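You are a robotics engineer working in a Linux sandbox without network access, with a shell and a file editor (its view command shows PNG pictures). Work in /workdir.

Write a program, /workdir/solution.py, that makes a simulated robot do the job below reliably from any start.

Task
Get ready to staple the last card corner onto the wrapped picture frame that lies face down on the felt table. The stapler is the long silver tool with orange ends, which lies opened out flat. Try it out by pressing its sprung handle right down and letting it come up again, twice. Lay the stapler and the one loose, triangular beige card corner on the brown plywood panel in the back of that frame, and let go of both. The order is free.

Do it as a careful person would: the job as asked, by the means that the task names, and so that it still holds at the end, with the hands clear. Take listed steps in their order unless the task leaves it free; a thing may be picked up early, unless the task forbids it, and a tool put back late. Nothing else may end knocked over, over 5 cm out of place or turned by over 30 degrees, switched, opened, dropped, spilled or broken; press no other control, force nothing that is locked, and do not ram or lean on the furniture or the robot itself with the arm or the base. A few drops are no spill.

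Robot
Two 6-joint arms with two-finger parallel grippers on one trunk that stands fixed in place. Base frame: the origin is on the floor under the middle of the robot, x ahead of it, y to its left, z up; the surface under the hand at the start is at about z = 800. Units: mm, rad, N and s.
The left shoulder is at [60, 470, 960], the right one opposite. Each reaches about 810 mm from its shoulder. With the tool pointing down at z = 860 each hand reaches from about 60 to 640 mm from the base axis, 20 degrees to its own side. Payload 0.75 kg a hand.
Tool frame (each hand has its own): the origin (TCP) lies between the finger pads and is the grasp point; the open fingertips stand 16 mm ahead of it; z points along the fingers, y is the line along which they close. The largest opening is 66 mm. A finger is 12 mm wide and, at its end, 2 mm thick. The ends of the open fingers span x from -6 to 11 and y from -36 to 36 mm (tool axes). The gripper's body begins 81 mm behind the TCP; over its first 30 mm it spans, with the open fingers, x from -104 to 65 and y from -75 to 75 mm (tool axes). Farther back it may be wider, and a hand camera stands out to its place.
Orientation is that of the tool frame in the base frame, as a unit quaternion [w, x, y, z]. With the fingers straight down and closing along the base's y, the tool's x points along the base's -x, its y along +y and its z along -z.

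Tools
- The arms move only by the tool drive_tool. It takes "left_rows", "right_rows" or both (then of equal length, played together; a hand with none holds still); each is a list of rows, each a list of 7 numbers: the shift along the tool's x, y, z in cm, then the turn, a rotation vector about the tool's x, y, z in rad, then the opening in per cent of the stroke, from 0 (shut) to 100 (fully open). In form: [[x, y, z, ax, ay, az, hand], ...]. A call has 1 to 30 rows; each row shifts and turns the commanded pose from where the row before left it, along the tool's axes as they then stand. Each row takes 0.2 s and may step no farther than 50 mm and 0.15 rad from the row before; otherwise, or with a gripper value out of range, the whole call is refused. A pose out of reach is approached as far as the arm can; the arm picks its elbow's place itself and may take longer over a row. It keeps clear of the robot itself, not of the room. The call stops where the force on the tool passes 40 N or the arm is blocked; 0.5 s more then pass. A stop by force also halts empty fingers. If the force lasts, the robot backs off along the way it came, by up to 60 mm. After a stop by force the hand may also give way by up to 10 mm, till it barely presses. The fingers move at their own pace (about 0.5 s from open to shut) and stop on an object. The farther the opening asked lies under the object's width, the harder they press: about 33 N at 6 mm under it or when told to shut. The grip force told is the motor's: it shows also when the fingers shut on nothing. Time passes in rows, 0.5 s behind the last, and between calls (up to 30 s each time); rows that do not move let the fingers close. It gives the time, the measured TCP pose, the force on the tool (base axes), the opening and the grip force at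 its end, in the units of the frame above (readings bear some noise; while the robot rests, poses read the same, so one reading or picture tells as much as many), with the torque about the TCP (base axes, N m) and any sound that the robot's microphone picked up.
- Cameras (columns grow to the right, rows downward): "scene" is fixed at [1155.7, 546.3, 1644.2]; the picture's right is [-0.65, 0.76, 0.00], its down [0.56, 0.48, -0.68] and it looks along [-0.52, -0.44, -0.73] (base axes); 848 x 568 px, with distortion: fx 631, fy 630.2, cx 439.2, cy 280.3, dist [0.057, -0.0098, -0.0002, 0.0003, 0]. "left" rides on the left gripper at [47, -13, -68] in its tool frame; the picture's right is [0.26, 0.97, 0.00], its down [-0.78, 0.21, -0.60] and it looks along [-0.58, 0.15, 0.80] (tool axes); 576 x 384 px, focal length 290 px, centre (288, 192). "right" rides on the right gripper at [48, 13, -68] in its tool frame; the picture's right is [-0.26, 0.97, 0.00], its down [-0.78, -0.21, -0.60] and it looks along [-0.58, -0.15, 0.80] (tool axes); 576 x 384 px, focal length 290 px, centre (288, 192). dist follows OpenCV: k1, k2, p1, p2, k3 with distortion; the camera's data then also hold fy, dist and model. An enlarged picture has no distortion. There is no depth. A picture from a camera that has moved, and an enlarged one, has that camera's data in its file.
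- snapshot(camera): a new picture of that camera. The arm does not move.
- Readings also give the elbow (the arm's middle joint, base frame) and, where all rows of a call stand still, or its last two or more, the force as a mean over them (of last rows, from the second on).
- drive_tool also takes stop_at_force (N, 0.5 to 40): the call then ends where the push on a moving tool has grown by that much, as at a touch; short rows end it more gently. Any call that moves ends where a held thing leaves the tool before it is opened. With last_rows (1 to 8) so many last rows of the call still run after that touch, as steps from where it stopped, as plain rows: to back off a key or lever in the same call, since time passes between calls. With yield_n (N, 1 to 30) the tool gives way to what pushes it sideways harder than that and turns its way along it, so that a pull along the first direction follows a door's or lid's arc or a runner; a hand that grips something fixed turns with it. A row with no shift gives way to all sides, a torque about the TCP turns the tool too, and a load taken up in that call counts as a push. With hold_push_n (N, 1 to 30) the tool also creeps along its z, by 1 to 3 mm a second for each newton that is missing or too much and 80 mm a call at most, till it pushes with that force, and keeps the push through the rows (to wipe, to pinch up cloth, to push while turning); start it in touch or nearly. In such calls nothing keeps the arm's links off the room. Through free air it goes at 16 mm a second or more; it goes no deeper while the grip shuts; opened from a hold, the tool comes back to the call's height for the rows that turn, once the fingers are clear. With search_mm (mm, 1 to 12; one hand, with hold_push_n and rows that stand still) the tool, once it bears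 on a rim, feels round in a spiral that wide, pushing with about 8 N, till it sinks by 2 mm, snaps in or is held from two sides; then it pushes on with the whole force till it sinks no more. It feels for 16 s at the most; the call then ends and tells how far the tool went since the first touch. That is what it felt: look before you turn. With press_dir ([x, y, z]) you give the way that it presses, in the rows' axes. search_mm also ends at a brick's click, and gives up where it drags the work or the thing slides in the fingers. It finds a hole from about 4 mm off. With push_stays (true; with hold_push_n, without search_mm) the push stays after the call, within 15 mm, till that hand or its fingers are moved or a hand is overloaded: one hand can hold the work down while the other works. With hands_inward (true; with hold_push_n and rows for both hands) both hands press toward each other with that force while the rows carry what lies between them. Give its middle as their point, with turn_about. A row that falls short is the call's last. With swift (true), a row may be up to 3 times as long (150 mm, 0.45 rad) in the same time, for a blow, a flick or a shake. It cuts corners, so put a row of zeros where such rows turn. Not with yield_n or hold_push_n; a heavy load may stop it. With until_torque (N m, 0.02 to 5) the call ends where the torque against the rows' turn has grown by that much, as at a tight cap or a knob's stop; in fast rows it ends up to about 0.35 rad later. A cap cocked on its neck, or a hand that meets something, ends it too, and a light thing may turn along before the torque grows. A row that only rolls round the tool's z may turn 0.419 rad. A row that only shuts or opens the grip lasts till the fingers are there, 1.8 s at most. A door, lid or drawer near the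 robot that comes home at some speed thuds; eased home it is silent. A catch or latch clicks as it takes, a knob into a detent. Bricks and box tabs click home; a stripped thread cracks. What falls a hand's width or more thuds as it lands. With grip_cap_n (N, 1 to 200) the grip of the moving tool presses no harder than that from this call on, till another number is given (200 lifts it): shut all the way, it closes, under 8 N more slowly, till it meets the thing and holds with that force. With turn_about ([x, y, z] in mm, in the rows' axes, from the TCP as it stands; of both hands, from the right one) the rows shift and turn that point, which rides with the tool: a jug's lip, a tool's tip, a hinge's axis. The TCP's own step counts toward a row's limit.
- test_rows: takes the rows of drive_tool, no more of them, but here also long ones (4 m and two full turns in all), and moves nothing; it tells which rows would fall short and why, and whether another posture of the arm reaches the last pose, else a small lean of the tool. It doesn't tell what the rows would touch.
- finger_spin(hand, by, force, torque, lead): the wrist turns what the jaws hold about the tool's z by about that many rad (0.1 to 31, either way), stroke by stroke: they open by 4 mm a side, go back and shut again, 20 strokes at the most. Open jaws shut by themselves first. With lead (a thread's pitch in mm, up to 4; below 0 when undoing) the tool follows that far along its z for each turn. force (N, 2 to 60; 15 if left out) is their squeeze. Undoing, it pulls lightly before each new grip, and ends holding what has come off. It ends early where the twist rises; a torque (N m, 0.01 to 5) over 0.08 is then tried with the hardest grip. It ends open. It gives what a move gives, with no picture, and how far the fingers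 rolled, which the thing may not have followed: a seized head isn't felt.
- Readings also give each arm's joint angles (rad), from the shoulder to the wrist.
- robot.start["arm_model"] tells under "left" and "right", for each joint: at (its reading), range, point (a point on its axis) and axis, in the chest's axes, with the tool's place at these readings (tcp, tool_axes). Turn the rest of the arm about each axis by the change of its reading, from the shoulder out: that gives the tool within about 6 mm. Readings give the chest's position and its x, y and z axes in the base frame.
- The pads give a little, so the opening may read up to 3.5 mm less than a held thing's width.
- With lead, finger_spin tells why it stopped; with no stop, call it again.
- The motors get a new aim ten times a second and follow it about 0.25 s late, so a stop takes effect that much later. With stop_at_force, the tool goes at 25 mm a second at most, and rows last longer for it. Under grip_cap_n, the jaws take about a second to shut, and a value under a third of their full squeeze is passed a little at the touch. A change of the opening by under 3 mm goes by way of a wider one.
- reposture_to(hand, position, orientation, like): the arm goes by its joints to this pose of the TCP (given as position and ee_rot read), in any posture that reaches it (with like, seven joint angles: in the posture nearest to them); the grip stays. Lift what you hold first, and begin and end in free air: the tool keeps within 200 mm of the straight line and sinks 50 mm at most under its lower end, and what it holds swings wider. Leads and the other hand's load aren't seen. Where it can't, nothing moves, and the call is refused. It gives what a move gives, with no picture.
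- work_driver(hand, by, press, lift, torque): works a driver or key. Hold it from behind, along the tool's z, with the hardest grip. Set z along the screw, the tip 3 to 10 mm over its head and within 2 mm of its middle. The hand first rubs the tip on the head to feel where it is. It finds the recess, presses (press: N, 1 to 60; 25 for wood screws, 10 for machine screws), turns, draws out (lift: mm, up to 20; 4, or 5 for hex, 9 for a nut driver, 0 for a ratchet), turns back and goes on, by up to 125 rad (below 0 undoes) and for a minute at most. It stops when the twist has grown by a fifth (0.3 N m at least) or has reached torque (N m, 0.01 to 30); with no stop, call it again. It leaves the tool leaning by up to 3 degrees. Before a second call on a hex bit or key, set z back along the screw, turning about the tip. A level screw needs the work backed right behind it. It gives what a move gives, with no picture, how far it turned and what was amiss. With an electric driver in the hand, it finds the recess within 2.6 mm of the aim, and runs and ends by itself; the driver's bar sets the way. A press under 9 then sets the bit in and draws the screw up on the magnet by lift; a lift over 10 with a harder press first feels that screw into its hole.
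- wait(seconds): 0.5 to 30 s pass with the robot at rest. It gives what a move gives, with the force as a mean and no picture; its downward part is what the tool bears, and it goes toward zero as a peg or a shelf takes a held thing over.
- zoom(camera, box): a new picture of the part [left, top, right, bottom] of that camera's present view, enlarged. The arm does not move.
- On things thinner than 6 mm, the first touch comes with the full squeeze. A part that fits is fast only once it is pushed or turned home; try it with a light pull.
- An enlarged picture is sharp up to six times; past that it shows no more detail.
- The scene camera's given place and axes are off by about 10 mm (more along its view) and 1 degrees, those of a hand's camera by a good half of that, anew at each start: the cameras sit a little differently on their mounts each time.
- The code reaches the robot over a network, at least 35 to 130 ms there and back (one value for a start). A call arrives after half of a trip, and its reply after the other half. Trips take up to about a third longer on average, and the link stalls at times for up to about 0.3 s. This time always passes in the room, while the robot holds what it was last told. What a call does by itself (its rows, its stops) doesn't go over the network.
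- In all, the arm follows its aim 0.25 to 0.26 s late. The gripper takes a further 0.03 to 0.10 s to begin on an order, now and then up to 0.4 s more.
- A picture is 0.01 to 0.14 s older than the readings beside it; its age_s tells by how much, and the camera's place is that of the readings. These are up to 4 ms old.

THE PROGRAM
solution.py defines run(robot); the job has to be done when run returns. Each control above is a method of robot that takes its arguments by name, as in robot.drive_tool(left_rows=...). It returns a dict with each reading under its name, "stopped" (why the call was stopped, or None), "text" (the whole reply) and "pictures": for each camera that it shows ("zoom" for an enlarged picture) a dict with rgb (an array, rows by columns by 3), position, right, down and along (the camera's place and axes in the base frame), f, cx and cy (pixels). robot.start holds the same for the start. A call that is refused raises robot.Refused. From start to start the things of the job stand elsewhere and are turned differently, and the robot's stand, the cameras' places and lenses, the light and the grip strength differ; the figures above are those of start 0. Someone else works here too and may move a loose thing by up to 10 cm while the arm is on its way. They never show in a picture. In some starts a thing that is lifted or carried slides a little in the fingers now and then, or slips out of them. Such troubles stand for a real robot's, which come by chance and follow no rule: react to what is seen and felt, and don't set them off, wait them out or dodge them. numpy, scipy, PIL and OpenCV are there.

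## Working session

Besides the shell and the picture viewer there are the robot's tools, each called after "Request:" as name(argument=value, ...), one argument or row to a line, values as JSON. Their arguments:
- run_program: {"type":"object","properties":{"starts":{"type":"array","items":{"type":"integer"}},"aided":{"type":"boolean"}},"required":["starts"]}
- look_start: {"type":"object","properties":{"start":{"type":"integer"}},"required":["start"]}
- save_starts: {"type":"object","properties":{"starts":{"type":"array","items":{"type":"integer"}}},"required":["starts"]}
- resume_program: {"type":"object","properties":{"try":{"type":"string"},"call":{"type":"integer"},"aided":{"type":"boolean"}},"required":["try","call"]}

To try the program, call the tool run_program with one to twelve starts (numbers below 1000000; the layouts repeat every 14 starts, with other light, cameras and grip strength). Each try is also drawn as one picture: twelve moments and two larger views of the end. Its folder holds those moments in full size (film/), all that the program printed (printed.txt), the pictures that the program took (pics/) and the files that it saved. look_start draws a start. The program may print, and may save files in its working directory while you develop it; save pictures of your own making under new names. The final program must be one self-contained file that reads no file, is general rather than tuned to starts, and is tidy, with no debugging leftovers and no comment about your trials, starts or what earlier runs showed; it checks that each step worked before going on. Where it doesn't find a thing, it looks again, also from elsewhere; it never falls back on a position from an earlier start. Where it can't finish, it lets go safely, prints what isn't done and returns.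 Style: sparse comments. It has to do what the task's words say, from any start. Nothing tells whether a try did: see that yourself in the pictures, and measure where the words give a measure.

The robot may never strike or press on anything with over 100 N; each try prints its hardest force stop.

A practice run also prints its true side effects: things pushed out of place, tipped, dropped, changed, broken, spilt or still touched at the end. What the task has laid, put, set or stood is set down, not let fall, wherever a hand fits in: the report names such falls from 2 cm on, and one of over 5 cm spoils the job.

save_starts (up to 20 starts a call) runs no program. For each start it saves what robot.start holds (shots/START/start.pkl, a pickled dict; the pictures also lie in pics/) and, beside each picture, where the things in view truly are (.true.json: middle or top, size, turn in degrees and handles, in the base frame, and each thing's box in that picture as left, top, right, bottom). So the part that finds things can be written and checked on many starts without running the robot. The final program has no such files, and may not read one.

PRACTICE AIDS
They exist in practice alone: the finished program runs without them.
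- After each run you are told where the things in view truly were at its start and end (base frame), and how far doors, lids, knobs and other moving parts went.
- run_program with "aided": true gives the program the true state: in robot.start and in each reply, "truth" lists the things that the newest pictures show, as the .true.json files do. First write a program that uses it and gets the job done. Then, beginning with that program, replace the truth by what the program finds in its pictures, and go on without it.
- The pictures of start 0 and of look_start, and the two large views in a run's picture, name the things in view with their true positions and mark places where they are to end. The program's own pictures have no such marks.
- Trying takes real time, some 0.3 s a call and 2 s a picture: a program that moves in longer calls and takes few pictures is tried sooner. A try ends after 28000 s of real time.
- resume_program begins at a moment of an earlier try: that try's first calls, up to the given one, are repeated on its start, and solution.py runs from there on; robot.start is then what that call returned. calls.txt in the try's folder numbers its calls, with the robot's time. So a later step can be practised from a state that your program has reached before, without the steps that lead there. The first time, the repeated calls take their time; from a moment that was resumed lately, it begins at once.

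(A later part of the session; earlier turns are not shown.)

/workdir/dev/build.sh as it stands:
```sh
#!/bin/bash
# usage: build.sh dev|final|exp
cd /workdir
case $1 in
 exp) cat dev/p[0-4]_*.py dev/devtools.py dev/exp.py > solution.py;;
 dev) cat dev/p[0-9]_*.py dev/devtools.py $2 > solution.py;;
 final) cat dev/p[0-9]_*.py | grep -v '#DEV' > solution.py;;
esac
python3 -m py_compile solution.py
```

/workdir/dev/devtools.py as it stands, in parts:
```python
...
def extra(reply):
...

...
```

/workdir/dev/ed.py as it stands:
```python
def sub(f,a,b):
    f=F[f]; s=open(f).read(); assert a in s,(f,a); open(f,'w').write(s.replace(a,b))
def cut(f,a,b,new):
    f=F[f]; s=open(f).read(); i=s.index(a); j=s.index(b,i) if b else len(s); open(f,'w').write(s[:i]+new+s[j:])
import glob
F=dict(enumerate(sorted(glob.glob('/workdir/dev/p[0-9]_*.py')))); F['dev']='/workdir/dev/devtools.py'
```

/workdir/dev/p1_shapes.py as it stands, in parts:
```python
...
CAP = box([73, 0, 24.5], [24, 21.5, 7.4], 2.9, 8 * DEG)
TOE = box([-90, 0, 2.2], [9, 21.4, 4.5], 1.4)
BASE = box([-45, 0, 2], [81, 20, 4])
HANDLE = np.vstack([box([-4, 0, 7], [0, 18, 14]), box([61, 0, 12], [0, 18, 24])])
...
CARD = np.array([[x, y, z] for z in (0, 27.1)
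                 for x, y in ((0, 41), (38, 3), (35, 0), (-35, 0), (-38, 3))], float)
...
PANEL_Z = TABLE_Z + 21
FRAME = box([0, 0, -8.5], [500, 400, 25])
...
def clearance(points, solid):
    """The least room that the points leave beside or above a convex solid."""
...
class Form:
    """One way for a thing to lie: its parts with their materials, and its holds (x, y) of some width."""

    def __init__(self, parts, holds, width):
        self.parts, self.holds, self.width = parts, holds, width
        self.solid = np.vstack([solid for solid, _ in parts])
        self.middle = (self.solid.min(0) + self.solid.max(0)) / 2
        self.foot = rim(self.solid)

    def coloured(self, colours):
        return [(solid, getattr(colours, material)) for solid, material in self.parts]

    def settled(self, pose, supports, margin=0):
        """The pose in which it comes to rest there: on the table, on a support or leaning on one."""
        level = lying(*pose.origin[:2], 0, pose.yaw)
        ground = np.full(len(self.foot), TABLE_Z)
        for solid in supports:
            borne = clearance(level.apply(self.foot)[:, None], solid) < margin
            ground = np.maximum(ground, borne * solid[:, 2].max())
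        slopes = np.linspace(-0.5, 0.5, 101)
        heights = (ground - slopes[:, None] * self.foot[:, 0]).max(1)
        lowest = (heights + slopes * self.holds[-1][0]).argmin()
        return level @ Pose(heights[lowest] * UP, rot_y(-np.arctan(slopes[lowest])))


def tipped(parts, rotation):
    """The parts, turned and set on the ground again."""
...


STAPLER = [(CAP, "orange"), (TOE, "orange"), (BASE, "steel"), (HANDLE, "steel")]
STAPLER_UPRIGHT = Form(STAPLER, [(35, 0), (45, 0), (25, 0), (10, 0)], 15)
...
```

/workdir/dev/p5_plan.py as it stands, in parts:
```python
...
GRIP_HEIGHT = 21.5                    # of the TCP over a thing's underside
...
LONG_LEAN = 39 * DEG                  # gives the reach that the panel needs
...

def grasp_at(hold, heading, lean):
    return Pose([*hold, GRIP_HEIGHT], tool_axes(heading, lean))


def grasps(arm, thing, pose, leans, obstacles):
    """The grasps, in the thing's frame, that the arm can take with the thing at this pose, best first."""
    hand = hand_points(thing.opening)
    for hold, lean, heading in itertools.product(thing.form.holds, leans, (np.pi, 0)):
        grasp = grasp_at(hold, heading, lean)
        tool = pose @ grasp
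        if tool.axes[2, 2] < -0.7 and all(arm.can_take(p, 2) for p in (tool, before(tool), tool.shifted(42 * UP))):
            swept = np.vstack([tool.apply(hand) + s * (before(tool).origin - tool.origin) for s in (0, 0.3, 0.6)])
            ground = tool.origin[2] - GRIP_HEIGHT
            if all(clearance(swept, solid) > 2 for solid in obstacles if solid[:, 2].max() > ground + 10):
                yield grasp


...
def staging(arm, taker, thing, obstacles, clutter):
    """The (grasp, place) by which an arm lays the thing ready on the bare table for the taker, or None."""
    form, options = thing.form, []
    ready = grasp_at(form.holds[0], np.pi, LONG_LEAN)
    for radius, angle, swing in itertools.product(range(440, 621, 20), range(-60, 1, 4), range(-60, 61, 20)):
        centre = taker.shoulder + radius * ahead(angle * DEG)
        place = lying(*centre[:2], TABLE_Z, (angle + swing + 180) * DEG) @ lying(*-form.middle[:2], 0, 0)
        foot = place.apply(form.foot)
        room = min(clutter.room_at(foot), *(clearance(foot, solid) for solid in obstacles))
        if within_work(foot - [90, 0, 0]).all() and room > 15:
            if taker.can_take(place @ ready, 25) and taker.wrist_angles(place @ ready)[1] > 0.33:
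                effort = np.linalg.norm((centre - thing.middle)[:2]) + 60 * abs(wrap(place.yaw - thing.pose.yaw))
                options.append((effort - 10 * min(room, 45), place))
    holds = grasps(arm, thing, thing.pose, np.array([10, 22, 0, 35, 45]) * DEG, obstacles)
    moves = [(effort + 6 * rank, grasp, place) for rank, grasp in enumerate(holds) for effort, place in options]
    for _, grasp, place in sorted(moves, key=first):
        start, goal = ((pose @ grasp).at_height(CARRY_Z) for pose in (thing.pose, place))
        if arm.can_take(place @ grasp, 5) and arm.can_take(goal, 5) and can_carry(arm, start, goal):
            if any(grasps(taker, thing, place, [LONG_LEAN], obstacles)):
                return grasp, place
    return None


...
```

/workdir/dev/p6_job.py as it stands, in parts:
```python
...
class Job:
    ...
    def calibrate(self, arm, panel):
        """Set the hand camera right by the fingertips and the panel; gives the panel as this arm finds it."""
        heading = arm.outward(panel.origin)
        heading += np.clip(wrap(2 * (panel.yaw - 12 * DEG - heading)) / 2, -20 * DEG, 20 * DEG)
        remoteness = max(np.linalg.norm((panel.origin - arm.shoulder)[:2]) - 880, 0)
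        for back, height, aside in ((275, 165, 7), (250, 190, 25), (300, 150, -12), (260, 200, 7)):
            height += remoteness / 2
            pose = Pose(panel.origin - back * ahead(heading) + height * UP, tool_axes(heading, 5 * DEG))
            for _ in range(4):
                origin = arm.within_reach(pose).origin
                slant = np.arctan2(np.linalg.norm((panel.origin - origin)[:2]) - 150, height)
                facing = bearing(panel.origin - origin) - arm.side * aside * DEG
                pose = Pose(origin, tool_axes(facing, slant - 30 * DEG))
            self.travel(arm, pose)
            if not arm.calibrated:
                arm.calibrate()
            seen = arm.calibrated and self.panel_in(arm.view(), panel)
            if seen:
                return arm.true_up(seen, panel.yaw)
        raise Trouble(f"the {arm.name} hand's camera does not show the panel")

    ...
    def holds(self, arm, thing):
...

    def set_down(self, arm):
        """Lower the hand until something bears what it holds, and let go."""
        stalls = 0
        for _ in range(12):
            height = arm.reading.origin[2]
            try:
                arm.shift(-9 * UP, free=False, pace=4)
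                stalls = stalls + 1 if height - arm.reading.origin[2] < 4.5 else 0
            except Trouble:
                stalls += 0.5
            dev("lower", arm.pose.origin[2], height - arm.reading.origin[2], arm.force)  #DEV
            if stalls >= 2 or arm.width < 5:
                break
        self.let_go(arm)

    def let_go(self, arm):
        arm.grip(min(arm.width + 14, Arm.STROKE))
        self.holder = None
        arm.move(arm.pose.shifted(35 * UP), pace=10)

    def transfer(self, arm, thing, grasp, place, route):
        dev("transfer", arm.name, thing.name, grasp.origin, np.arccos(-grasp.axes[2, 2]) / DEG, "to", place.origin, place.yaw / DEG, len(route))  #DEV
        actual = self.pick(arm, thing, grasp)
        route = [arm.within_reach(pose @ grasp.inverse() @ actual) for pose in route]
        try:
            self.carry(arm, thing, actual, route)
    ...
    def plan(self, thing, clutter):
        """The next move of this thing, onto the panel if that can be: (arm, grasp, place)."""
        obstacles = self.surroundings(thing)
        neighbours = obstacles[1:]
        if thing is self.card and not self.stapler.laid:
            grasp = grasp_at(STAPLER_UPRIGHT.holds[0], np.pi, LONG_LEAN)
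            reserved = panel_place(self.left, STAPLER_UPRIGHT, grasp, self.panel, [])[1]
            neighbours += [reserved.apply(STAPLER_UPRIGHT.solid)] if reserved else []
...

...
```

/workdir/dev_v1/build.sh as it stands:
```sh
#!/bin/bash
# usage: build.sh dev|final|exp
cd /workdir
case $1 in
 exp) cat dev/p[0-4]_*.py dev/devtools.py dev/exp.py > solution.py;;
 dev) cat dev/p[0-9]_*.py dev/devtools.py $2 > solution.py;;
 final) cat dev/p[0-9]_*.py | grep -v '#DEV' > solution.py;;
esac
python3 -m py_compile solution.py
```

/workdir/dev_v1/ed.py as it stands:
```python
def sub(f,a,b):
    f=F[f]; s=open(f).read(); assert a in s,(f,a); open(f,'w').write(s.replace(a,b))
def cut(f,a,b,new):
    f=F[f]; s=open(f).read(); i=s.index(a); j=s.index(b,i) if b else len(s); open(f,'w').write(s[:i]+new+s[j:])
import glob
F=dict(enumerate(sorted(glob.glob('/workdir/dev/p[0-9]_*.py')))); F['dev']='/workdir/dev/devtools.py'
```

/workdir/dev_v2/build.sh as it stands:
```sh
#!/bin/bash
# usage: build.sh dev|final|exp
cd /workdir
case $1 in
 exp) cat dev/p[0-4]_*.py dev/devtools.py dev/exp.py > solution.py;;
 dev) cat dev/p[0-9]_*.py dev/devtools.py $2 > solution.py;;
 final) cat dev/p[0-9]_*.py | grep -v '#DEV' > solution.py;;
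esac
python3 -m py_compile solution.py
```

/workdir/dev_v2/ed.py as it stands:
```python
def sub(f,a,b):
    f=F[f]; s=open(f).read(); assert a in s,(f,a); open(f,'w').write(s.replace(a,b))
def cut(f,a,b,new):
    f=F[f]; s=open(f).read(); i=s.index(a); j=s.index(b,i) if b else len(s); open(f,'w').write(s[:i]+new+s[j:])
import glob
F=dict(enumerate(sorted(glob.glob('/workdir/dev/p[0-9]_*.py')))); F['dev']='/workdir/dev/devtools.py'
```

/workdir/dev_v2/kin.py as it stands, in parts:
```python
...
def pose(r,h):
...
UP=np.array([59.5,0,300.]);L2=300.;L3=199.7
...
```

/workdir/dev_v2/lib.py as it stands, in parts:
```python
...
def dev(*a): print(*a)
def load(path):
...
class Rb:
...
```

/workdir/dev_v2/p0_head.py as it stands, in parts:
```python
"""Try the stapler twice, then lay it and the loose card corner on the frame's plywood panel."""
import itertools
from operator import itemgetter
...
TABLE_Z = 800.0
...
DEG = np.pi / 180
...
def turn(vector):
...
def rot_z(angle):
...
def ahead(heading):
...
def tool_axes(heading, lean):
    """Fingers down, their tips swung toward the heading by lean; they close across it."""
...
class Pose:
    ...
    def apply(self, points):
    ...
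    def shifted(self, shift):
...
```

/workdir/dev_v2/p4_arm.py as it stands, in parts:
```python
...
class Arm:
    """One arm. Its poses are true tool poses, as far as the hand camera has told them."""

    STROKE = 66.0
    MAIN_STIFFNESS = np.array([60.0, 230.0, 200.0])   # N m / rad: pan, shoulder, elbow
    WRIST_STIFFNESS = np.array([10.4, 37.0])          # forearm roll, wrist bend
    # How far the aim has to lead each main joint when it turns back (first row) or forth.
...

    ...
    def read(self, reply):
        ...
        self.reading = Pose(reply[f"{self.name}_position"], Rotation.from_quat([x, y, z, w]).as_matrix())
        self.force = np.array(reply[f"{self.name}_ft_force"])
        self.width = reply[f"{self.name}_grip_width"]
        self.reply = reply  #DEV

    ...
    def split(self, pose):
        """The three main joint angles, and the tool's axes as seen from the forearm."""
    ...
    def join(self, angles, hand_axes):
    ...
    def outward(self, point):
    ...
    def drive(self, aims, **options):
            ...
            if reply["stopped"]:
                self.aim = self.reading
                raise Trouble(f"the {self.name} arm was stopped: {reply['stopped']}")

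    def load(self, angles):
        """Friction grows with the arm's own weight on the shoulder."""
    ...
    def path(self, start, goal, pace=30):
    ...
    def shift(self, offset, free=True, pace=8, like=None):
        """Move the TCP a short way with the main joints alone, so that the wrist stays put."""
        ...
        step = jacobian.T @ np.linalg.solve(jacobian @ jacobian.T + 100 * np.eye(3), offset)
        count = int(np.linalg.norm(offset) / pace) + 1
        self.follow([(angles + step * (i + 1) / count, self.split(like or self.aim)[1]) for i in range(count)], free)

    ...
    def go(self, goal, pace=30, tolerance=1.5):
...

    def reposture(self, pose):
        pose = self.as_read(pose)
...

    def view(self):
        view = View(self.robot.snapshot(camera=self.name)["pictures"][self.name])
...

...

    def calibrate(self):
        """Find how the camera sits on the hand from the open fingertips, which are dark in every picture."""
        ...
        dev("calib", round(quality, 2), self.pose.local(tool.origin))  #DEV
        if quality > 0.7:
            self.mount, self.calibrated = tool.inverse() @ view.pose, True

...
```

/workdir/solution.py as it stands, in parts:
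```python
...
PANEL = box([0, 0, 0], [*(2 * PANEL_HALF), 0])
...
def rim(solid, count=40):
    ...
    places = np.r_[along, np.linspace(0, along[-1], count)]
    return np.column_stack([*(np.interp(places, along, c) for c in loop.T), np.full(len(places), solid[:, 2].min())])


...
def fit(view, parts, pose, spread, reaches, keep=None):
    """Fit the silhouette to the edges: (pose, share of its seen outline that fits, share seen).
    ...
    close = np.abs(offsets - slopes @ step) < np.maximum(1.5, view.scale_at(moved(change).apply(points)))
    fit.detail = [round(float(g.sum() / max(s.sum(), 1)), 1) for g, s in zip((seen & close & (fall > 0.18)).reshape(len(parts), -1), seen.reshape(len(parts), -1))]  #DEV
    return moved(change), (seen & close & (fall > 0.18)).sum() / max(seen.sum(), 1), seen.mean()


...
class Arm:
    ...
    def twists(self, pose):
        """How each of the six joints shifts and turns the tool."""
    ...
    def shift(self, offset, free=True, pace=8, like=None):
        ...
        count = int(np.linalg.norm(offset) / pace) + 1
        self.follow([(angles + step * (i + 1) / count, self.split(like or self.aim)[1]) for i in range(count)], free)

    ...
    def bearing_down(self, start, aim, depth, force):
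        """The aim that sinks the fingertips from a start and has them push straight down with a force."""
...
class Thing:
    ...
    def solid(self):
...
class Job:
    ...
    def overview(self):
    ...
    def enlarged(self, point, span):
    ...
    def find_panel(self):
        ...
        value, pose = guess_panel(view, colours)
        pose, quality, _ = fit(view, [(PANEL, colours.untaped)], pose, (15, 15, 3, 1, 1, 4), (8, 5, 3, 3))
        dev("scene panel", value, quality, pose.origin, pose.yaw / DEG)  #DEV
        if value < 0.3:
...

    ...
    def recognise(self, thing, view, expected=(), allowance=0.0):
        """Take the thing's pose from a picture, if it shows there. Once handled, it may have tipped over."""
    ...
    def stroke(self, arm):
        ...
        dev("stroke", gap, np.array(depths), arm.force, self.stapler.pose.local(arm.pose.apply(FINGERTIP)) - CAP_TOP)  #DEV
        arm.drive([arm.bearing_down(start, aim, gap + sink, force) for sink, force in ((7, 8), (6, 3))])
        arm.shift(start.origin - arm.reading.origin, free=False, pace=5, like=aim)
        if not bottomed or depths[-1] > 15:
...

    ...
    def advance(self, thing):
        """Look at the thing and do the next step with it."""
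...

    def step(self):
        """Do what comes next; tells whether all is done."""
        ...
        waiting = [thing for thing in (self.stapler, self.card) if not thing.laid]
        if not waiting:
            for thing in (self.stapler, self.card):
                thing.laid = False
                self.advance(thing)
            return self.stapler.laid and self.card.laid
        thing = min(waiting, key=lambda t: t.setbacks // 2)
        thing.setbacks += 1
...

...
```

```bash
cd /workdir && python3 dev/sum.py 018 | cut -c1-200 | uniq; cat tmp/cover_c.txt; grep -hE '^calib' runs/018*/dev.txt | cut -c1-10 | tr '\n' ' '; grep -h -A12 -E '^transfer (right|left stapler .10)' runs/018*/dev.txt | grep -E '^transfer|^gripped|TRUE lifted' | cut -c1-75
```

```text
018_start48 press 10. 9.9 edge -13.57 -27.44 z (838.0, 844.0) ls rs ls lc lc
     the fingers did not get down beside the stapler | stapler [374. 69. 800.] 68.0 tilt 0 base 0.0 | card corner [271.1 201.2 800. ] 136.0 tilt 0
018_start52 press 8.9 9.1 edge -7.56 -19.59 z (833.0, 849.0) ls ls rc lc
018_start56 press 7.8 8. edge -9.51 -13.98 z (835.0, 845.0) rs ls lc
018_start60 press 9.2 9.9 edge -11.34 -19.75 z (839.0, 845.0) rs ls rc lc
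018_start63 press 8. 7.8 edge -23.59 -19.47 z (834.0, 845.0) ls rs ls rc lc ls ls
     the fingers missed the stapler | stapler [461. 86. 800.] 48.0 tilt 0 base 0.0 | card corner [342. -33.9 800. ] 91.0 tilt 0
      in row 10 (left hand): the held thing left the tool | stapler [458. 84. 801.] 48.0 tilt 1 base 1.6 | card corner [342. -33.9 800. ] 91.0 tilt 0
      in row 8 (left hand): the held thing left the tool | stapler [435. 93. 800.] 51.0 tilt 0 base 0.2 | card corner [750. 277.3 822. ] 139.0 tilt 0
      in row 5 (left hand): the force on the tool passed its limit at 40 N (the readings are from | stapler [789. 343. 871.] -169.0 tilt 1 base 1.1 | card corner [750. 277.3 822. ] 139.0 tilt 0
Counter({'D': 186, 'lD': 12, 'rD': 11, 'l^D': 1})
[]
calib 0.98 calib 0.74 calib 0.94 calib 0.48 calib 0.59 calib 0.99 calib 1.0  calib 0.61 calib 0.96 calib 1.0  calib 0.68 calib 0.69 calib 0.97 calib 1.0  calib 0.96 transfer left stapler [10. 0. 21.5] 45.0 to [369.5 80.5 800. ] 68.0 24
gripped stapler 15.6 [-0.8 0.1 -0.2]
TRUE lifted 15.6 stapler [451. -27. 841.] -26.0 tilt 0 base 0.1
transfer right stapler [35. 0. 21.5] 35.0 to [381.8 64.7 800. ] 68.0 2
transfer left stapler [10. 0. 21.5] 45.0 to [443.7 153.3 800. ] 80.0 38
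gripped stapler 15.5 [-1.4 -1. -0.7]
TRUE lifted 15.5 stapler [468. 41. 833.] -64.0 tilt 1 base 0.0
transfer right card corner [ 0. 20.5 21.5] 22.0 to [338.1 75.9 800. ] -176.
gripped card corner 38.8 [ 0.4 -0.9 -0.2]
TRUE lifted 38.8 card corner [336.2 64. 849. ] -110.0 tilt 0
transfer right stapler [35. 0. 21.5] 22.0 to [470.2 8.2 800. ] -168.0 3
gripped stapler 15.4 [1.9 2.5 1.2]
TRUE lifted 15.4 stapler [456. -11. 836.] -163.0 tilt 0 base 0.1
transfer right stapler [35. 0. 21.5] 10.0 to [424.6 -1.7 800. ] 168.0 3
gripped stapler 15.4 [ 0.1 -0.9 -1.3]
TRUE lifted 15.4 stapler [412. 9. 839.] 167.0 tilt 0 base 0.0
transfer right card corner [ 0. 20.5 21.5] 10.0 to [337.7 9.5 800. ] 60.0 2
gripped card corner 38.7 [ 0.3 -0.2 0.3]
TRUE lifted 38.7 card corner [264. -31.2 842. ] -42.0 tilt 0
transfer left stapler [10. 0. 21.5] 45.0 to [420.8 127.4 800. ] 76.0 29
gripped stapler 15.6 [ 0.7 -1.5 1.2]
TRUE lifted 15.6 stapler [434. 1. 840.] -32.0 tilt 0 base 0.0
transfer right stapler [10. 0. 21.5] 45.0 to [420.8 127.4 800. ] 76.0 2
gripped stapler 0.0 [-0.7 -0.6 0.1]
transfer left stapler [10. 0. 21.5] 39.0 to [764.5 324.3 821.3] 171.74 32
gripped stapler 15.6 [ 0.7 1.2 -0.3]
transfer right card corner [ 0. 20.5 21.5] 10.0 to [390.2 -70.4 800. ] 80.0
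gripped card corner 38.6 [-0.3 1.1 1.1]
TRUE lifted 38.6 card corner [342. -32.9 842. ] 91.0 tilt 1
transfer left stapler [10. 0. 21.5] 39.0 to [761.5 345.3 821.3] -173.26 43
gripped stapler 15.6 [ 0.4 0.6 -2. ]
TRUE lifted 15.6 stapler [458. 84. 835.] 48.0 tilt 1 base 1.3
```

```bash
cd /workdir && grep -v '^recognise' runs/018_start63/dev.txt | sed 's/array//g' | cut -c1-135 > tmp/l.txt; n=$(grep -n '^transfer left stapler' tmp/l.txt | tail -1 | cut -d: -f1); sed -n "$((n-3)),$((n+42))p" tmp/l.txt; echo ......;  grep -v '^follow' tmp/l.txt | sed -n '/transfer right stapler/,/transfer right card/p' | head -26
```

```text
over edge 377.47
follow [ 1. -1. 1.] [-1.2 0.9 19.1] [ 3.5 -2.3 6.1]
inspect left stapler [433.3 93.8 803.4] 50.46 0.0
transfer left stapler [35. 0. 21.5] 39.0 to [779.6 347.5 821.3] -168.26 44
follow [ 1. 1. -1.] [ 1.8 -4.6 20.4] [ 1.2 -0.7 2.9]
confirm stapler 0.35 0.44 [ 1.8 -1.1 -0.8]
follow [-1. -1. 1.] [-0.5 -3.1 23.3] [ 3.3 -0.6 4.2]
follow [-1. 1. 1.] [ 0.1 -5.5 13.6] [-0.2 0.8 0.7]
follow [0. 1. 1.] [ 0.2 -3.3 22. ] [ 1.9 -0.5 4. ]
down [ 1.8 -0.5 3.9] [-4. 1.4 -1.7]
follow [0. 1. 1.] [-0.9 -4.7 17.8] [0.7 0.9 2.1]
gripped stapler 15.6 [ 4.7 -2.6 1.6]
in hand 0.43 0.74 15.6
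follow [ 0. -1. -1.] [-0.2 -3.3 13.5] [0.7 0.7 1.7]
TRUE lifted 15.6 stapler [439. 90. 841.] 50.0 tilt 0 base 0.0
follow [ 1. -1. 1.] [-1.9 -1.3 8.3] [ 0.7 -1.2 1.7]
in hand 0.53 2.5 15.6
follow [ 0. -1. 1.] [-0.6 -3.9 4.3] [-0.8 -1.6 -0.5]
TRUE crossing 6 stapler [526. 235. 844.] 126.0 tilt 3 base 0.9
follow [-1. 1. -1.] [ 2.5 -16.6 48.8] [ 2.7 -4.3 4.7]
follow [ 1. -1. 1.] [ 4.3 -14.5 55.2] [ 3.3 -5.4 8.9]
follow [ 1. -1. 1.] [-0.1 -4.7 36.8] [ 2.5 -2.5 8.9]
text ['stopped in row 5 (left hand): the force on the tool passed its limit at 40 N (the readings are from after the stop); the command
TROUBLE the left arm was stopped: stopped in row 5 (left hand): the force on the tool passed its limit at 40 N (the readings are from a
TRUE stapler [789. 343. 871.] -169.0 tilt 1 base 1.1
TRUE card corner [750. 277.3 822. ] 139.0 tilt 0
text ['stopped in row 7 (left hand): the force on the tool passed its limit at 40 N (the readings are from after the stop); the command
lower 895.29 -0.6 [-21.8 7.5 -3.1]
follow [ 0. 1. -1.] [-1.7 14.5 -0.6] [0.9 0.9 9.8]
lower 896.09 -0.8 [ 6. -1.8 -6.9]
text ['stopped in row 7 (left hand): the force on the tool passed its limit at 40 N (the readings are from after the stop); the command
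lower 897.79 -1.7 [-23.3 7.8 -3.6]
follow [ 0. -1. 1.] [ -1.1 51.4 -20.9] [-0.2 0.6 28.7]
follow [ 1. 1. -1.] [ -3.7 41.6 -17.6] [ 0.2 1.1 17.8]
inspect left stapler [786.6 342.1 821.1] -167.51 0.0
TRUE stapler [790. 345. 821.] -167.0 tilt 0 base -0.0
over edge -23.84
follow [-1. -1. 1.] [ -4.4 33.9 -13.5] [ 1.4 1.6 14.1]
inspect left stapler [785.8 342.1 821.2] -167.53 0.0
TRUE stapler [790. 345. 821.] -167.0 tilt 0 base -0.0
over edge -23.59
follow [-1. 1. -1.] [-0.4 24. -2.8] [ 1.4 -0.1 12. ]
inspect left card corner [745. 274.4 822.7] 138.64 0.0
TRUE card corner [750. 276.3 822. ] 139.0 tilt 0
over edge -19.47
......
transfer right stapler [10. 0. 21.5] 45.0 to [420.8 127.4 800. ] 76.0 2
confirm stapler 0.32 0.75 [0. 7.2 0.1]
down [-0.5 -1.3 -0.6] [-3.3 -4.9 -0.1]
gripped stapler 0.0 [-0.7 -0.6 0.1]
TROUBLE the fingers missed the stapler
TRUE stapler [461. 86. 800.] 48.0 tilt 0 base 0.0
TRUE card corner [342. -33.9 800. ] 91.0 tilt 0
inspect left stapler [461.2 86.6 799.4] 47.67 0.0
inspect left stapler [462. 87.3 800.2] 47.47 0.0
TRUE stapler [461. 86. 800.] 48.0 tilt 0 base 0.0
over edge 356.13
inspect left stapler [459.1 86.5 803.2] 47.74 0.0
transfer left stapler [10. 0. 21.5] 39.0 to [764.5 324.3 821.3] 171.74 32
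confirm stapler 0.38 0.39 [ 2.4 -1. -0.8]
down [ 0.7 1.3 -0.6] [-1.2 0.4 -1.4]
gripped stapler 15.6 [ 0.7 1.2 -0.3]
in hand 0.36 0.72 15.6
text ['stopped in row 10 (left hand): the held thing left the tool; the commanded pose is now the measured one']
TROUBLE the left arm was stopped: stopped in row 10 (left hand): the held thing left the tool; the commanded pose is now the measured o
TRUE stapler [458. 84. 801.] 48.0 tilt 1 base 1.6
TRUE card corner [342. -33.9 800. ] 91.0 tilt 0
inspect left card corner [341. -32.8 801.4] 90.21 0.0
TRUE card corner [342. -33.9 800. ] 91.0 tilt 0
over edge 459.51
inspect right card corner [347.7 -37.1 803.2] 90.2 0.0
transfer right card corner [ 0. 20.5 21.5] 10.0 to [390.2 -70.4 800. ] 80.0 5
```

```bash
cd /workdir && python3 - <<'E'
exec(open('/workdir/dev/ed.py').read())
sub(1,'''its parts with their materials, and its holds (x, y) of some width."""''','''its parts with their materials, and its holds (x, y, heading) of some width."""''')
cut(1,'STAPLER = [',None,'''def either_way(*places):
    return [(*place, heading) for place in places for heading in (np.pi, 0)]


STAPLER = [(CAP, "orange"), (TOE, "orange"), (BASE, "steel"), (HANDLE, "steel")]
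STAPLER_UPRIGHT = Form(STAPLER, either_way((35, 0), (45, 0), (25, 0)) + [(10, 0, 0)], 15)
STAPLER_ON_SIDE = [Form(tipped(STAPLER, turn([side * 90 * DEG, 0, 0])), either_way((12, -8 * side)), 15)
                   for side in (-1, 1)]
CARD_FLAT = Form([(CARD, "beige"), (CARD[5:], "beige")], either_way((0, 20.5)), 41)
CARD_ON_EDGE = Form(tipped([(CARD, "beige")], turn([-90 * DEG, 0, 0]) @ rot_z(45 * DEG)), either_way((-12, 13.5)), 27)
''')
sub(5,'''def grasp_at(hold, heading, lean):
    return Pose([*hold, GRIP_HEIGHT], tool_axes(heading, lean))''','''def grasp_at(hold, lean):
    x, y, heading = hold
    return Pose([x, y, GRIP_HEIGHT], tool_axes(heading, lean))''')
sub(5,'''    for hold, lean, heading in itertools.product(thing.form.holds, leans, (np.pi, 0)):
        grasp = grasp_at(hold, heading, lean)''','''    for hold, lean in itertools.product(thing.form.holds, leans):
        grasp = grasp_at(hold, lean)''')
sub(5,'grasp_at(form.holds[0], np.pi, LONG_LEAN)','grasp_at(form.holds[0], LONG_LEAN)')
sub(6,'grasp_at(STAPLER_UPRIGHT.holds[0], np.pi, LONG_LEAN)','grasp_at(STAPLER_UPRIGHT.holds[0], LONG_LEAN)')

sub(4,'''        self.force = np.array(reply[f"{self.name}_ft_force"])
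''','''        self.force = np.array(reply[f"{self.name}_ft_force"])  #DEV
        self.posture = [float(angle) for angle in reply[f"{self.name}_joint angles"]]
''')
sub(4,'''                self.aim = self.reading
                raise Trouble''','''                self.aim = self.reading
                with contextlib.suppress(self.robot.Refused):
                    self.anchor()
                raise Trouble''')
sub(0,'import itertools','import contextlib\nimport itertools')
cut(4,'    def reposture(','    def view(','''    def reposture(self, aim, **options):
        x, y, z, w = Rotation.from_matrix(aim.axes).as_quat()
        reply = self.robot.reposture_to(hand=self.name, position=aim.origin.tolist(),
                                        orientation=[float(v) for v in (w, x, y, z)], **options)
        self.read(reply)
        self.aim = self.reading if reply["stopped"] else aim

    def anchor(self):
        """Give the arm a known aim where it stands, since a stop leaves the aim uncertain."""
        angles, hand_axes = self.split(self.reading)
        was = self.reading.origin  #DEV
        self.reposture(self.join(angles + self.lead.mean(0) * self.load(angles), hand_axes), like=self.posture)
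        dev("anchor", self.reading.origin - was, extra(self.reply))  #DEV

''')
sub(6,'''    def set_down(self, arm):
        """Lower the hand until something bears what it holds, and let go."""
        stalls = 0
        for _ in range(12):
            height = arm.reading.origin[2]
            try:
                arm.shift(-9 * UP, free=False, pace=4)
                stalls = stalls + 1 if height - arm.reading.origin[2] < 4.5 else 0
            except Trouble:
                stalls += 0.5
            dev("lower", arm.pose.origin[2], height - arm.reading.origin[2], arm.force)  #DEV
            if stalls >= 2 or arm.width < 5:
                break
        self.let_go(arm)
''','''    def set_down(self, arm):
        """Lower the hand until something bears what it holds, and let go.

        A hand that sticks well above the table or the frame is pushed harder before that is believed."""
        over_frame = clearance(arm.pose.origin[None] * [1, 1, 0], self.panel.apply(FRAME)) < 0
        low, stalls = (PANEL_Z if over_frame else TABLE_Z) + GRIP_HEIGHT + 13, 0
        for _ in range(16):
            height = arm.pose.origin[2]
            try:
                arm.shift(-(9 + 7 * stalls * (height > low)) * UP, free=False, pace=4)
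                stalls = stalls + 1 if height - arm.pose.origin[2] < 4.5 else 0
            except Trouble:
                stalls += height < low
                if height > low:
                    self.draw_back(arm)
            dev("lower", arm.pose.origin[2], low, height - arm.pose.origin[2], arm.force)  #DEV
            if stalls >= (2 if height < low else 4) or arm.width < 5:
                break
        self.let_go(arm)

    def draw_back(self, arm):
        """Bend the arm a little: at full stretch its joints' friction reads as a great force."""
        with contextlib.suppress(self.robot.Refused):
            arm.reposture(arm.aim.shifted(-8 * ahead(arm.outward(arm.aim.origin)) - 8 * UP), like=arm.posture)
''')
sub(4,'''        count = int(np.linalg.norm(offset) / pace) + 1
''','''        if angles[2] + step[2] < min(self.LEAST_BEND, angles[2]):
            step = np.linalg.solve(jacobian, offset * UP)
        count = int(np.linalg.norm(offset) / pace) + 1
''')
sub(4,'''    STROKE = 66.0
''','''    STROKE = 66.0
    LEAST_BEND = 0.46                                 # of the elbow
''')
E
python3 - <<'E'
import sys; sys.path.insert(0,'/workdir/dev')
from lib import *
a=Arm(Rb(0),'left'); print(a.upper,a.fore,[ (d,round(float(np.arccos(((a.upper+a.fore-d)**2-a.upper**2-a.fore**2)/2/a.upper/a.fore)),3)) for d in (10,14,16,18,25)])
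E
grep -n 'reposture' dev/p6_job.py; grep -h '^lower' runs/01[5-8]*/dev.txt | sed 's/.*\[//;s/\]//' | awk '{print int(sqrt($1*$1+$2*$2+$3*$3)/5)*5}' | sort -n | uniq -c | tr '\n' ';'
grep -v '^recognise' runs/018_start48/dev.txt | sed 's/array//g' | cut -c1-135 | grep -B14 'TROUBLE the fingers'
```

```text
305.8771812345602 299.9593305766633 [(10, 0.364), (14, 0.431), (16, 0.461), (18, 0.489), (25, 0.577)]
35:            arm.reposture(Pose(arm.shoulder + [250, 0, 40], tool_axes(0, 0)))
298:            arm.reposture(arm.aim.shifted(-8 * ahead(arm.outward(arm.aim.origin)) - 8 * UP), like=arm.posture)
     23 0;     34 5;     26 10;     21 15;     22 20;     11 25;over edge 427.43
follow [ 1. 1. -1.] [ 2.9 10.3 -9.4] [-1.5 -3.9 0.8]
calib 0.74 [ 1.1 -8.5 -21.8]
panel 0.97 1.0 [862.3 313.4 811.7] 19.81
follow [ 1. 1. -1.] [ -2.6 -11.3 13. ] [-0.7 2.4 -2.2]
transfer right stapler [35. 0. 21.5] 35.0 to [381.8 64.7 800. ] 68.0 2
follow [-1. 1. 1.] [ 0.2 3.9 -2.9] [-0.6 -1.4 0.6]
confirm stapler 0.29 0.36 [-2.5 -0.8 -9. ]
follow [ 1. 1. -1.] [-0. -2.1 -8.3] [-0.8 -2.1 -4.4]
follow [ 0. -1. -1.] [ 0.5 -0.2 -7.1] [-0.4 -2.1 -3. ]
follow [ 0. 0. -1.] [ 0.6 -0. -1.2] [ 0.4 -0.1 -0.2]
follow [0. 1. 1.] [ 0.5 13.8 -1. ] [1.4 0.2 8. ]
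down [1.4 0.1 7.8] [-10.2 -20.6 3.2]
follow [ 1. 1. -1.] [ 1.1 1.7 10.5] [2.1 1.1 4.3]
TROUBLE the fingers did not get down beside the stapler
```

```bash
cd /workdir && grep -h '^calib' runs/01[1-8]*/dev.txt | awk '{print $2}' | sort -n | tr '\n' ' '; echo; for f in runs/01[1-8]*/dev.txt; do grep -m1 '^calib' $f; done | awk '{print $2}' | sort -n | head -8 | tr '\n' ' '; python3 - <<'E'
exec(open('/workdir/dev/ed.py').read())
sub(4,'''        if quality > 0.7:
            self.mount, self.calibrated''','''        if quality > least_quality:
            self.mount, self.calibrated''')
sub(4,'    def calibrate(self):','    def calibrate(self, least_quality):')
sub(6,'''        for back, height, aside in ((275, 165, 7), (250, 190, 25), (300, 150, -12), (260, 200, 7)):
''','''        for back, height, aside, least_quality in ((275, 165, 7, 0.84), (250, 190, 25, 0.82),
                                                   (300, 150, -12, 0.78), (260, 200, 7, 0.7)):
''')
sub(6,'arm.calibrate()','arm.calibrate(least_quality)')
E
cat > dev/stops.py <<'E'

_drive, _rng = Arm.drive, np.random.default_rng()
def drive(self, aims, **o):
    if self.opening == 0 and self.width > 5 and not o and self.reading.origin[2] > 853 and _rng.random() < (0.5 if self.reading.origin[0] > 680 else 0.06):
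        o = dict(stop_at_force=0.5); dev("INJECT")
    _drive(self, aims, **o)
Arm.drive = drive
E
dev/build.sh dev dev/stops.py
```

```text
0.31 0.46 0.47 0.47 0.47 0.47 0.47 0.47 0.47 0.47 0.47 0.47 0.48 0.49 0.49 0.49 0.49 0.49 0.52 0.53 0.53 0.53 0.55 0.59 0.61 0.68 0.69 0.74 0.87 0.87 0.87 0.88 0.88 0.89 0.89 0.89 0.92 0.92 0.92 0.93 0.93 0.93 0.94 0.94 0.94 0.94 0.94 0.95 0.95 0.95 0.95 0.95 0.95 0.95 0.95 0.95 0.96 0.96 0.96 0.96 0.96 0.96 0.97 0.97 0.97 0.97 0.98 0.98 0.99 0.99 0.99 0.99 0.99 1.0 1.0 1.0 1.0 1.0 1.0 1.0 1.0 1.0 
0.47 0.87 0.87 0.88 0.89 0.89 0.92 0.92 
```

Request:
run_program(
  starts=[63,53,54],
  aided=true,
)

```text
start 63: the program ran to its end; ended at 274 s after 183 calls; force stops 0; side effects: none; picture: runs/019_start63/film.png
truly, at the start (base frame, mm): stapler handle middle [481.0, -29.0, 822.0], turned to -0.0 degrees (shut 0.0, open 8.0); stapler middle [465.0, -19.0, 805.0], turned -32.0 degrees; frame back top [860.0, 285.0, 821.0], turned -73.0 degrees; card corner middle [339.0, -34.0, 813.0], turned -44.0 degrees; stapler base middle [384.0, 32.0, 802.0], turned to 0.0 degrees (shut 170.0, open 0.0); cardboard strip middle [549.0, -165.0, 801.0], turned -90.0 degrees; picture hanger middle [580.0, -299.0, 807.0], turned 30.0 degrees; hanging cord middle [522.0, -367.0, 802.0]; picture hanger middle [591.0, -357.0, 807.0], turned -15.0 degrees; screwdriver shaft middle [578.0, 190.0, 811.0], turned 3.0 degrees; screwdriver middle [579.0, 136.0, 812.0], turned 3.0 degrees; cardboard strip middle [720.0, -93.0, 801.0], turned -90.0 degrees; wood screw middle [602.0, -427.0, 806.0], turned -50.0 degrees
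truly, at the end (base frame, mm): stapler handle middle [717.0, 332.0, 843.0], turned to -0.0 degrees (shut 0.0, open 8.0); stapler middle [734.0, 337.0, 826.0], turned -163.0 degrees; frame back top [860.0, 285.0, 821.0], turned -73.0 degrees; card corner middle [740.0, 269.0, 835.0], turned 15.0 degrees; hanging cord middle [522.0, -367.0, 802.0]; wood screw middle [596.0, -448.0, 806.0], turned 25.0 degrees; wood screw middle [602.0, -427.0, 806.0], turned -50.0 degrees; screw tin middle [608.0, -442.0, 807.0], turned -90.0 degrees; picture hanger middle [591.0, -357.0, 807.0], turned -15.0 degrees; wood screw middle [613.0, -430.0, 806.0], turned 102.0 degrees; wood screw middle [620.0, -460.0, 806.0], turned -179.0 degrees; picture hanger middle [580.0, -299.0, 807.0], turned 30.0 degrees; screwdriver shaft middle [578.0, 190.0, 811.0], turned 3.0 degrees; cardboard strip middle [549.0, -165.0, 801.0], turned -90.0 degrees
truly, parts that move: stapler handle turns from 0 (shut) to 8 (open) degrees: -0 at the start, -0 to 8 on the way, -0 at the end; stapler base turns from 170 (shut) to 0 (open) degrees: 0 at the start, 0 to 1.2 on the way, -0 at the end
Looking again, since the stapler is not where it was.
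Looking again, since the left arm was stopped: stopped in row 11 (left hand): the held thing left the tool; the commanded pose is now the measured one.
Looking again, since the left arm was stopped: stopped in row 1 (left hand): the force on the tool changed by as much as was asked; the commanded pose now lies on the row's line, as far along as the tool got.

start 53: the program ran to its end; ended at 169 s after 124 calls; force stops 0; side effects: none; picture: runs/019_start53/film.png
truly, at the start (base frame, mm): stapler handle middle [421.0, 235.0, 822.0], turned to -0.0 degrees (shut 0.0, open 8.0); stapler middle [409.0, 221.0, 805.0], turned 49.0 degrees; frame back top [860.0, 285.0, 821.0], turned -73.0 degrees; card corner middle [372.0, -12.0, 813.0], turned -53.0 degrees; stapler base middle [346.0, 150.0, 802.0], turned to 0.0 degrees (shut 170.0, open 0.0); cardboard strip middle [549.0, -165.0, 801.0], turned -90.0 degrees; screwdriver middle [579.0, 136.0, 812.0], turned 3.0 degrees; screwdriver shaft middle [578.0, 191.0, 811.0], turned 3.0 degrees; picture hanger middle [580.0, -299.0, 807.0], turned 30.0 degrees; hanging cord middle [522.0, -367.0, 802.0]; cardboard strip middle [720.0, -93.0, 801.0], turned -90.0 degrees
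truly, at the end (base frame, mm): stapler handle middle [711.0, 338.0, 843.0], turned to -0.0 degrees (shut 0.0, open 8.0); stapler middle [729.0, 343.0, 826.0], turned -163.0 degrees; frame back top [860.0, 285.0, 821.0], turned -73.0 degrees; card corner middle [742.0, 271.0, 835.0], turned 17.0 degrees; hanging cord middle [522.0, -367.0, 802.0]; wood screw middle [596.0, -448.0, 806.0], turned 25.0 degrees; wood screw middle [602.0, -427.0, 806.0], turned -50.0 degrees; screw tin middle [608.0, -442.0, 807.0], turned -90.0 degrees; wood screw middle [613.0, -430.0, 806.0], turned 102.0 degrees; picture hanger middle [591.0, -357.0, 807.0], turned -15.0 degrees; wood screw middle [620.0, -460.0, 806.0], turned -179.0 degrees; picture hanger middle [580.0, -299.0, 807.0], turned 30.0 degrees; screwdriver shaft middle [578.0, 191.0, 811.0], turned 3.0 degrees; cardboard strip middle [549.0, -165.0, 801.0], turned -90.0 degrees
truly, parts that move: stapler handle turns from 0 (shut) to 8 (open) degrees: -0 at the start, -0 to 8 on the way, -0 at the end; stapler base turns from 170 (shut) to 0 (open) degrees: 0 at the start, 0 to 0.3 on the way, -0 at the end
Looking again, since the left arm was stopped: stopped in row 1 (left hand): the force on the tool changed by as much as was asked; the commanded pose now lies on the row's line, as far along as the tool got.

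start 54: the program ran to its end; ended at 211 s after 146 calls; force stops 0; side effects: none; picture: runs/019_start54/film.png
truly, at the start (base frame, mm): stapler handle middle [366.0, 104.0, 822.0], turned to -0.0 degrees (shut 0.0, open 8.0); stapler middle [376.0, 120.0, 805.0], turned -120.0 degrees; frame back top [860.0, 285.0, 821.0], turned -73.0 degrees; card corner middle [337.0, -12.0, 813.0], turned 166.0 degrees; stapler base middle [423.0, 203.0, 802.0], turned to 0.0 degrees (shut 170.0, open 0.0); cardboard strip middle [549.0, -165.0, 801.0], turned -90.0 degrees; screwdriver shaft middle [578.0, 191.0, 811.0], turned 3.0 degrees; screwdriver middle [579.0, 136.0, 812.0], turned 3.0 degrees; picture hanger middle [580.0, -299.0, 807.0], turned 30.0 degrees; hanging cord middle [522.0, -367.0, 802.0]; picture hanger middle [591.0, -357.0, 807.0], turned -15.0 degrees; cardboard strip middle [720.0, -93.0, 801.0], turned -90.0 degrees
truly, at the end (base frame, mm): stapler handle middle [708.0, 335.0, 843.0], turned to -0.0 degrees (shut 0.0, open 8.0); stapler middle [726.0, 339.0, 826.0], turned -167.0 degrees; frame back top [860.0, 285.0, 821.0], turned -73.0 degrees; card corner middle [732.0, 272.0, 835.0], turned 17.0 degrees; hanging cord middle [522.0, -367.0, 802.0]; wood screw middle [596.0, -448.0, 806.0], turned 25.0 degrees; wood screw middle [602.0, -427.0, 806.0], turned -50.0 degrees; screw tin middle [608.0, -442.0, 807.0], turned -90.0 degrees; wood screw middle [613.0, -430.0, 806.0], turned 102.0 degrees; picture hanger middle [591.0, -357.0, 807.0], turned -15.0 degrees; picture hanger middle [580.0, -299.0, 807.0], turned 30.0 degrees; screwdriver shaft middle [578.0, 191.0, 811.0], turned 3.0 degrees; cardboard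 strip middle [549.0, -165.0, 801.0], turned -90.0 degrees
truly, parts that move: stapler handle turns from 0 (shut) to 8 (open) degrees: -0 at the start, -0 to 8 on the way, -0 at the end; stapler base turns from 170 (shut) to 0 (open) degrees: 0 at the start, 0 to 0.3 on the way, -0 at the end
Looking again, since the left arm was stopped: stopped in row 1 (left hand): the force on the tool changed by as much as was asked; the commanded pose now lies on the row's line, as far along as the tool got.
```

```bash
cd /workdir && for s in 63 53 54; do echo == $s; grep -v '^recognise\|^text\|^TROUBLE' runs/019_start$s/dev.txt | grep -A5 '^anchor' | grep -v '^--' | cut -c1-90 | head -24; done
```

```text
== 63
anchor [-0.8 -0.6 0.3] []
TRUE stapler [427. 27. 800.] 87.0 tilt 0 base 0.0
TRUE card corner [342. -33.9 800. ] 91.0 tilt 0
follow [ 0. -1. -1.] [-0.8 -3.6 -2.5] [-1.3 0.7 -2.8]
follow [-1. 1. -1.] [-2. 6.8 -8.3] [0.8 1. 1.3]
inspect left stapler [426.3 29.3 800.2] 86.41 0.0
anchor [0. 0. 0.] []
TRUE stapler [766. 351. 842.] -163.0 tilt 1 base 0.3
TRUE card corner [342. -33.9 800. ] 91.0 tilt 0
follow [ 0. 1. -1.] [-0.6 -3.4 -1.7] [-0.7 0.1 -3.2]
lower 849.42 855.5 12.27 [-0.3 1.3 -1.9]
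follow [ 0. 1. -1.] [0.7 0.1 6.8] [ 0.1 -0.2 1.9]
== 53
anchor [ 0. 0.1 -0.1] []
TRUE stapler [766. 354. 821.] -163.0 tilt 0 base -0.0
TRUE card corner [743.5 272.6 841. ] 151.0 tilt 1
INJECT
anchor [-0.4 0.2 -0.2] []
lower 844.8 855.5 18.98 [32.2 -9.4 -2.7]
follow [ 0. 1. -1.] [-0.1 1.3 15. ] [ 3.1 -0.8 6.9]
lower 844.07 855.5 0.72 [14. -3. 2.2]
follow [ 0. 1. -1.] [-0.3 8.7 6.3] [ 2.5 -0.5 8.8]
lower 844.16 855.5 -0.09 [14.6 -3.6 4.5]
== 54
anchor [-0.9 0.3 0.6] []
TRUE stapler [766. 346. 838.] -167.0 tilt 1 base 0.3
TRUE card corner [334.4 -13.5 800. ] -59.0 tilt 0
INJECT
anchor [-0.6 0. -0.1] []
lower 842.33 855.5 16.9 [30.3 -9.2 -3.4]
follow [ 0. 1. -1.] [-0.9 7.5 4.8] [ 1.7 -0.1 6.7]
lower 841.59 855.5 0.74 [16.1 -5.7 2. ]
follow [ 0. 1. -1.] [-0.2 11.9 3.2] [ 1.6 -0.6 8.9]
lower 841.85 855.5 -0.26 [-3.8 1.5 1.2]
```

```bash
cd /workdir && python3 - <<'E'
exec(open('/workdir/dev/ed.py').read())
s=open(F[0]).read().rstrip('\n')+'\n'; open(F[0],'w').write(s)
s=open(F[2]).read(); open(F[2],'w').write(''.join(l for l in s.splitlines(True) if 'fit.detail' not in l))
sub(1,'''    return np.column_stack([*(np.interp(places, along, c) for c in loop.T), np.full(len(places), solid[:, 2].min())])''',
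'''    x, y = (np.interp(places, along, coordinate) for coordinate in loop.T)
    return np.column_stack([x, y, np.full(len(places), solid[:, 2].min())])''')
E
dev/build.sh final; cat > dev/lint.py <<'E'
import ast,re,collections
s=open('/workdir/solution.py').read(); t=ast.parse(s)
words=collections.Counter(re.findall(r'\w+',s))
loads={n.id for n in ast.walk(t) if isinstance(n,ast.Name) and isinstance(n.ctx,ast.Load)}|{n.attr for n in ast.walk(t) if isinstance(n,ast.Attribute) and isinstance(n.ctx,ast.Load)}
defs={n.name for n in ast.walk(t) if isinstance(n,(ast.FunctionDef,ast.ClassDef))}|{n.id for n in ast.walk(t) if isinstance(n,ast.Name) and isinstance(n.ctx,ast.Store)}|{n.attr for n in ast.walk(t) if isinstance(n,ast.Attribute) and isinstance(n.ctx,ast.Store)}
print('unused',defs-loads)
import builtins
args={a.arg for n in ast.walk(t) if isinstance(n,ast.arguments) for a in n.args+[x for x in (n.vararg,n.kwarg) if x]}
print('undefined',{n.id for n in ast.walk(t) if isinstance(n,ast.Name)}-defs-args-set(dir(builtins)))
for f in ast.walk(t):
    if isinstance(f,ast.FunctionDef):
        l={n.id for n in ast.walk(f) if isinstance(n,ast.Name) and isinstance(n.ctx,ast.Load)}
        u=({n.id for n in ast.walk(f) if isinstance(n,ast.Name)}|{a.arg for a in f.args.args})-l-{'_'}
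        if u: print(f.name,u)
for i,l in enumerate(s.split('\n')):
    if len(l)>120: print(i+1,len(l),l.strip())
print(len(re.findall(r'\n\n\n\n',s)),'big gaps;',s.count('\n'),'lines')
E
python3 dev/lint.py
```

```text
unused {'__matmul__', '__init__', '_', 'steel', 'run'}
undefined {'trouble', 'cv2', 'np', 'contextlib', 'itertools', 'itemgetter', 'Rotation'}
shift {'hand_axes'}
panel_in {'self'}
find_panel {'quality'}
confirm {'self'}
seen_in_hand {'self'}
holds {'self'}
1120 129 arm.drive([arm.bearing_down(start, aim, gap + sink, force) for sink, force in ((-3, 0), (0, 0), (2, 2), (4, 5), (6, 8))])
1 big gaps; 1335 lines
```

```bash
cd /workdir && python3 - <<'E'
exec(open('/workdir/dev/ed.py').read())
sub(4,'''        angles, hand_axes = self.split(self.reading)
        jacobian = self.twists(self.reading)[:3, :3]''','''        angles, hand_axes = self.split(self.reading)[0], self.split(like or self.aim)[1]
        jacobian = self.twists(self.reading)[:3, :3]''')
sub(4,'(angles + step * (i + 1) / count, self.split(like or self.aim)[1])','(angles + step * (i + 1) / count, hand_axes)')
sub(6,'''        pose, quality, _ = fit(view, [(PANEL, colours.untaped)], pose, (15, 15, 3, 1, 1, 4), (8, 5, 3, 3))
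        dev("scene panel", value, quality, pose.origin''','''        pose = fit(view, [(PANEL, colours.untaped)], pose, (15, 15, 3, 1, 1, 4), (8, 5, 3, 3))[0]
        dev("scene panel", value, pose.origin''')
sub(6,'''        arm.drive([arm.bearing_down(start, aim, gap + sink, force) for sink, force in ((-3, 0), (0, 0), (2, 2), (4, 5), (6, 8))])
        for force in (11, 14, 17, 20):
            arm.drive([arm.bearing_down(start, aim, gap + 8, force)] * 3)
''','''
        def push(*stages):
            arm.drive([arm.bearing_down(start, aim, gap + sink, force) for sink, force in stages])

        push((-3, 0), (0, 0), (2, 2), (4, 5), (6, 8))
        for force in (11, 14, 17, 20):
            push(*[(8, force)] * 3)
''')
sub(6,'''        arm.drive([arm.bearing_down(start, aim, gap + sink, force) for sink, force in ((7, 8), (6, 3))])
''','''        push((7, 8), (6, 3))
''')
sub(6,'''        if not waiting:
            for thing in (self.stapler, self.card):
                thing.laid = False
                self.advance(thing)
            return self.stapler.laid and self.card.laid
''','''        if not waiting:
            return self.last_look()
''')
sub(6,'''    def step(self):''','''    def last_look(self):
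        """With the hands clear, see that both things still lie on the panel; in doubt, look closely."""
        self.overview()
        view = self.enlarged((self.stapler.middle + self.card.middle) / 2, 330)
        for thing in (self.stapler, self.card):
            was = thing.pose
            if not self.recognise(thing, view, [was]) or np.linalg.norm(thing.pose.origin - was.origin) > 15:
                dev("TROUBLE last look", thing.name, thing.pose.origin - was.origin)  #DEV
                thing.pose, thing.trail, thing.laid = was, [was], False
                self.advance(thing)
        return self.stapler.laid and self.card.laid

    def step(self):''')
E
dev/build.sh final; python3 dev/lint.py | tail -3; grep -n -B2 -A1 -Pzo '\n\n\n\n.*\n' solution.py | tr '\0' '\n' | tail -3; grep -h 'scene panel' runs/01[1-9]*/dev.txt | awk '{print $3}' | sort -n | head -5 | tr '\n' ' '; grep -h '^panel [01]' runs/01[1-9]*/dev.txt | awk '{print $2"/"$3}' | sort -n | head -8 | tr '\n' ' '; dev/build.sh dev
```

```text
seen_in_hand {'self'}
holds {'self'}
1 big gaps; 1347 lines



0.51 0.63 0.64 0.66 0.66 0.91/0.72 0.93/0.67 0.93/1.0 0.94/0.78 0.95/1.0 0.96/0.83 0.96/0.95 0.97/0.76 
```

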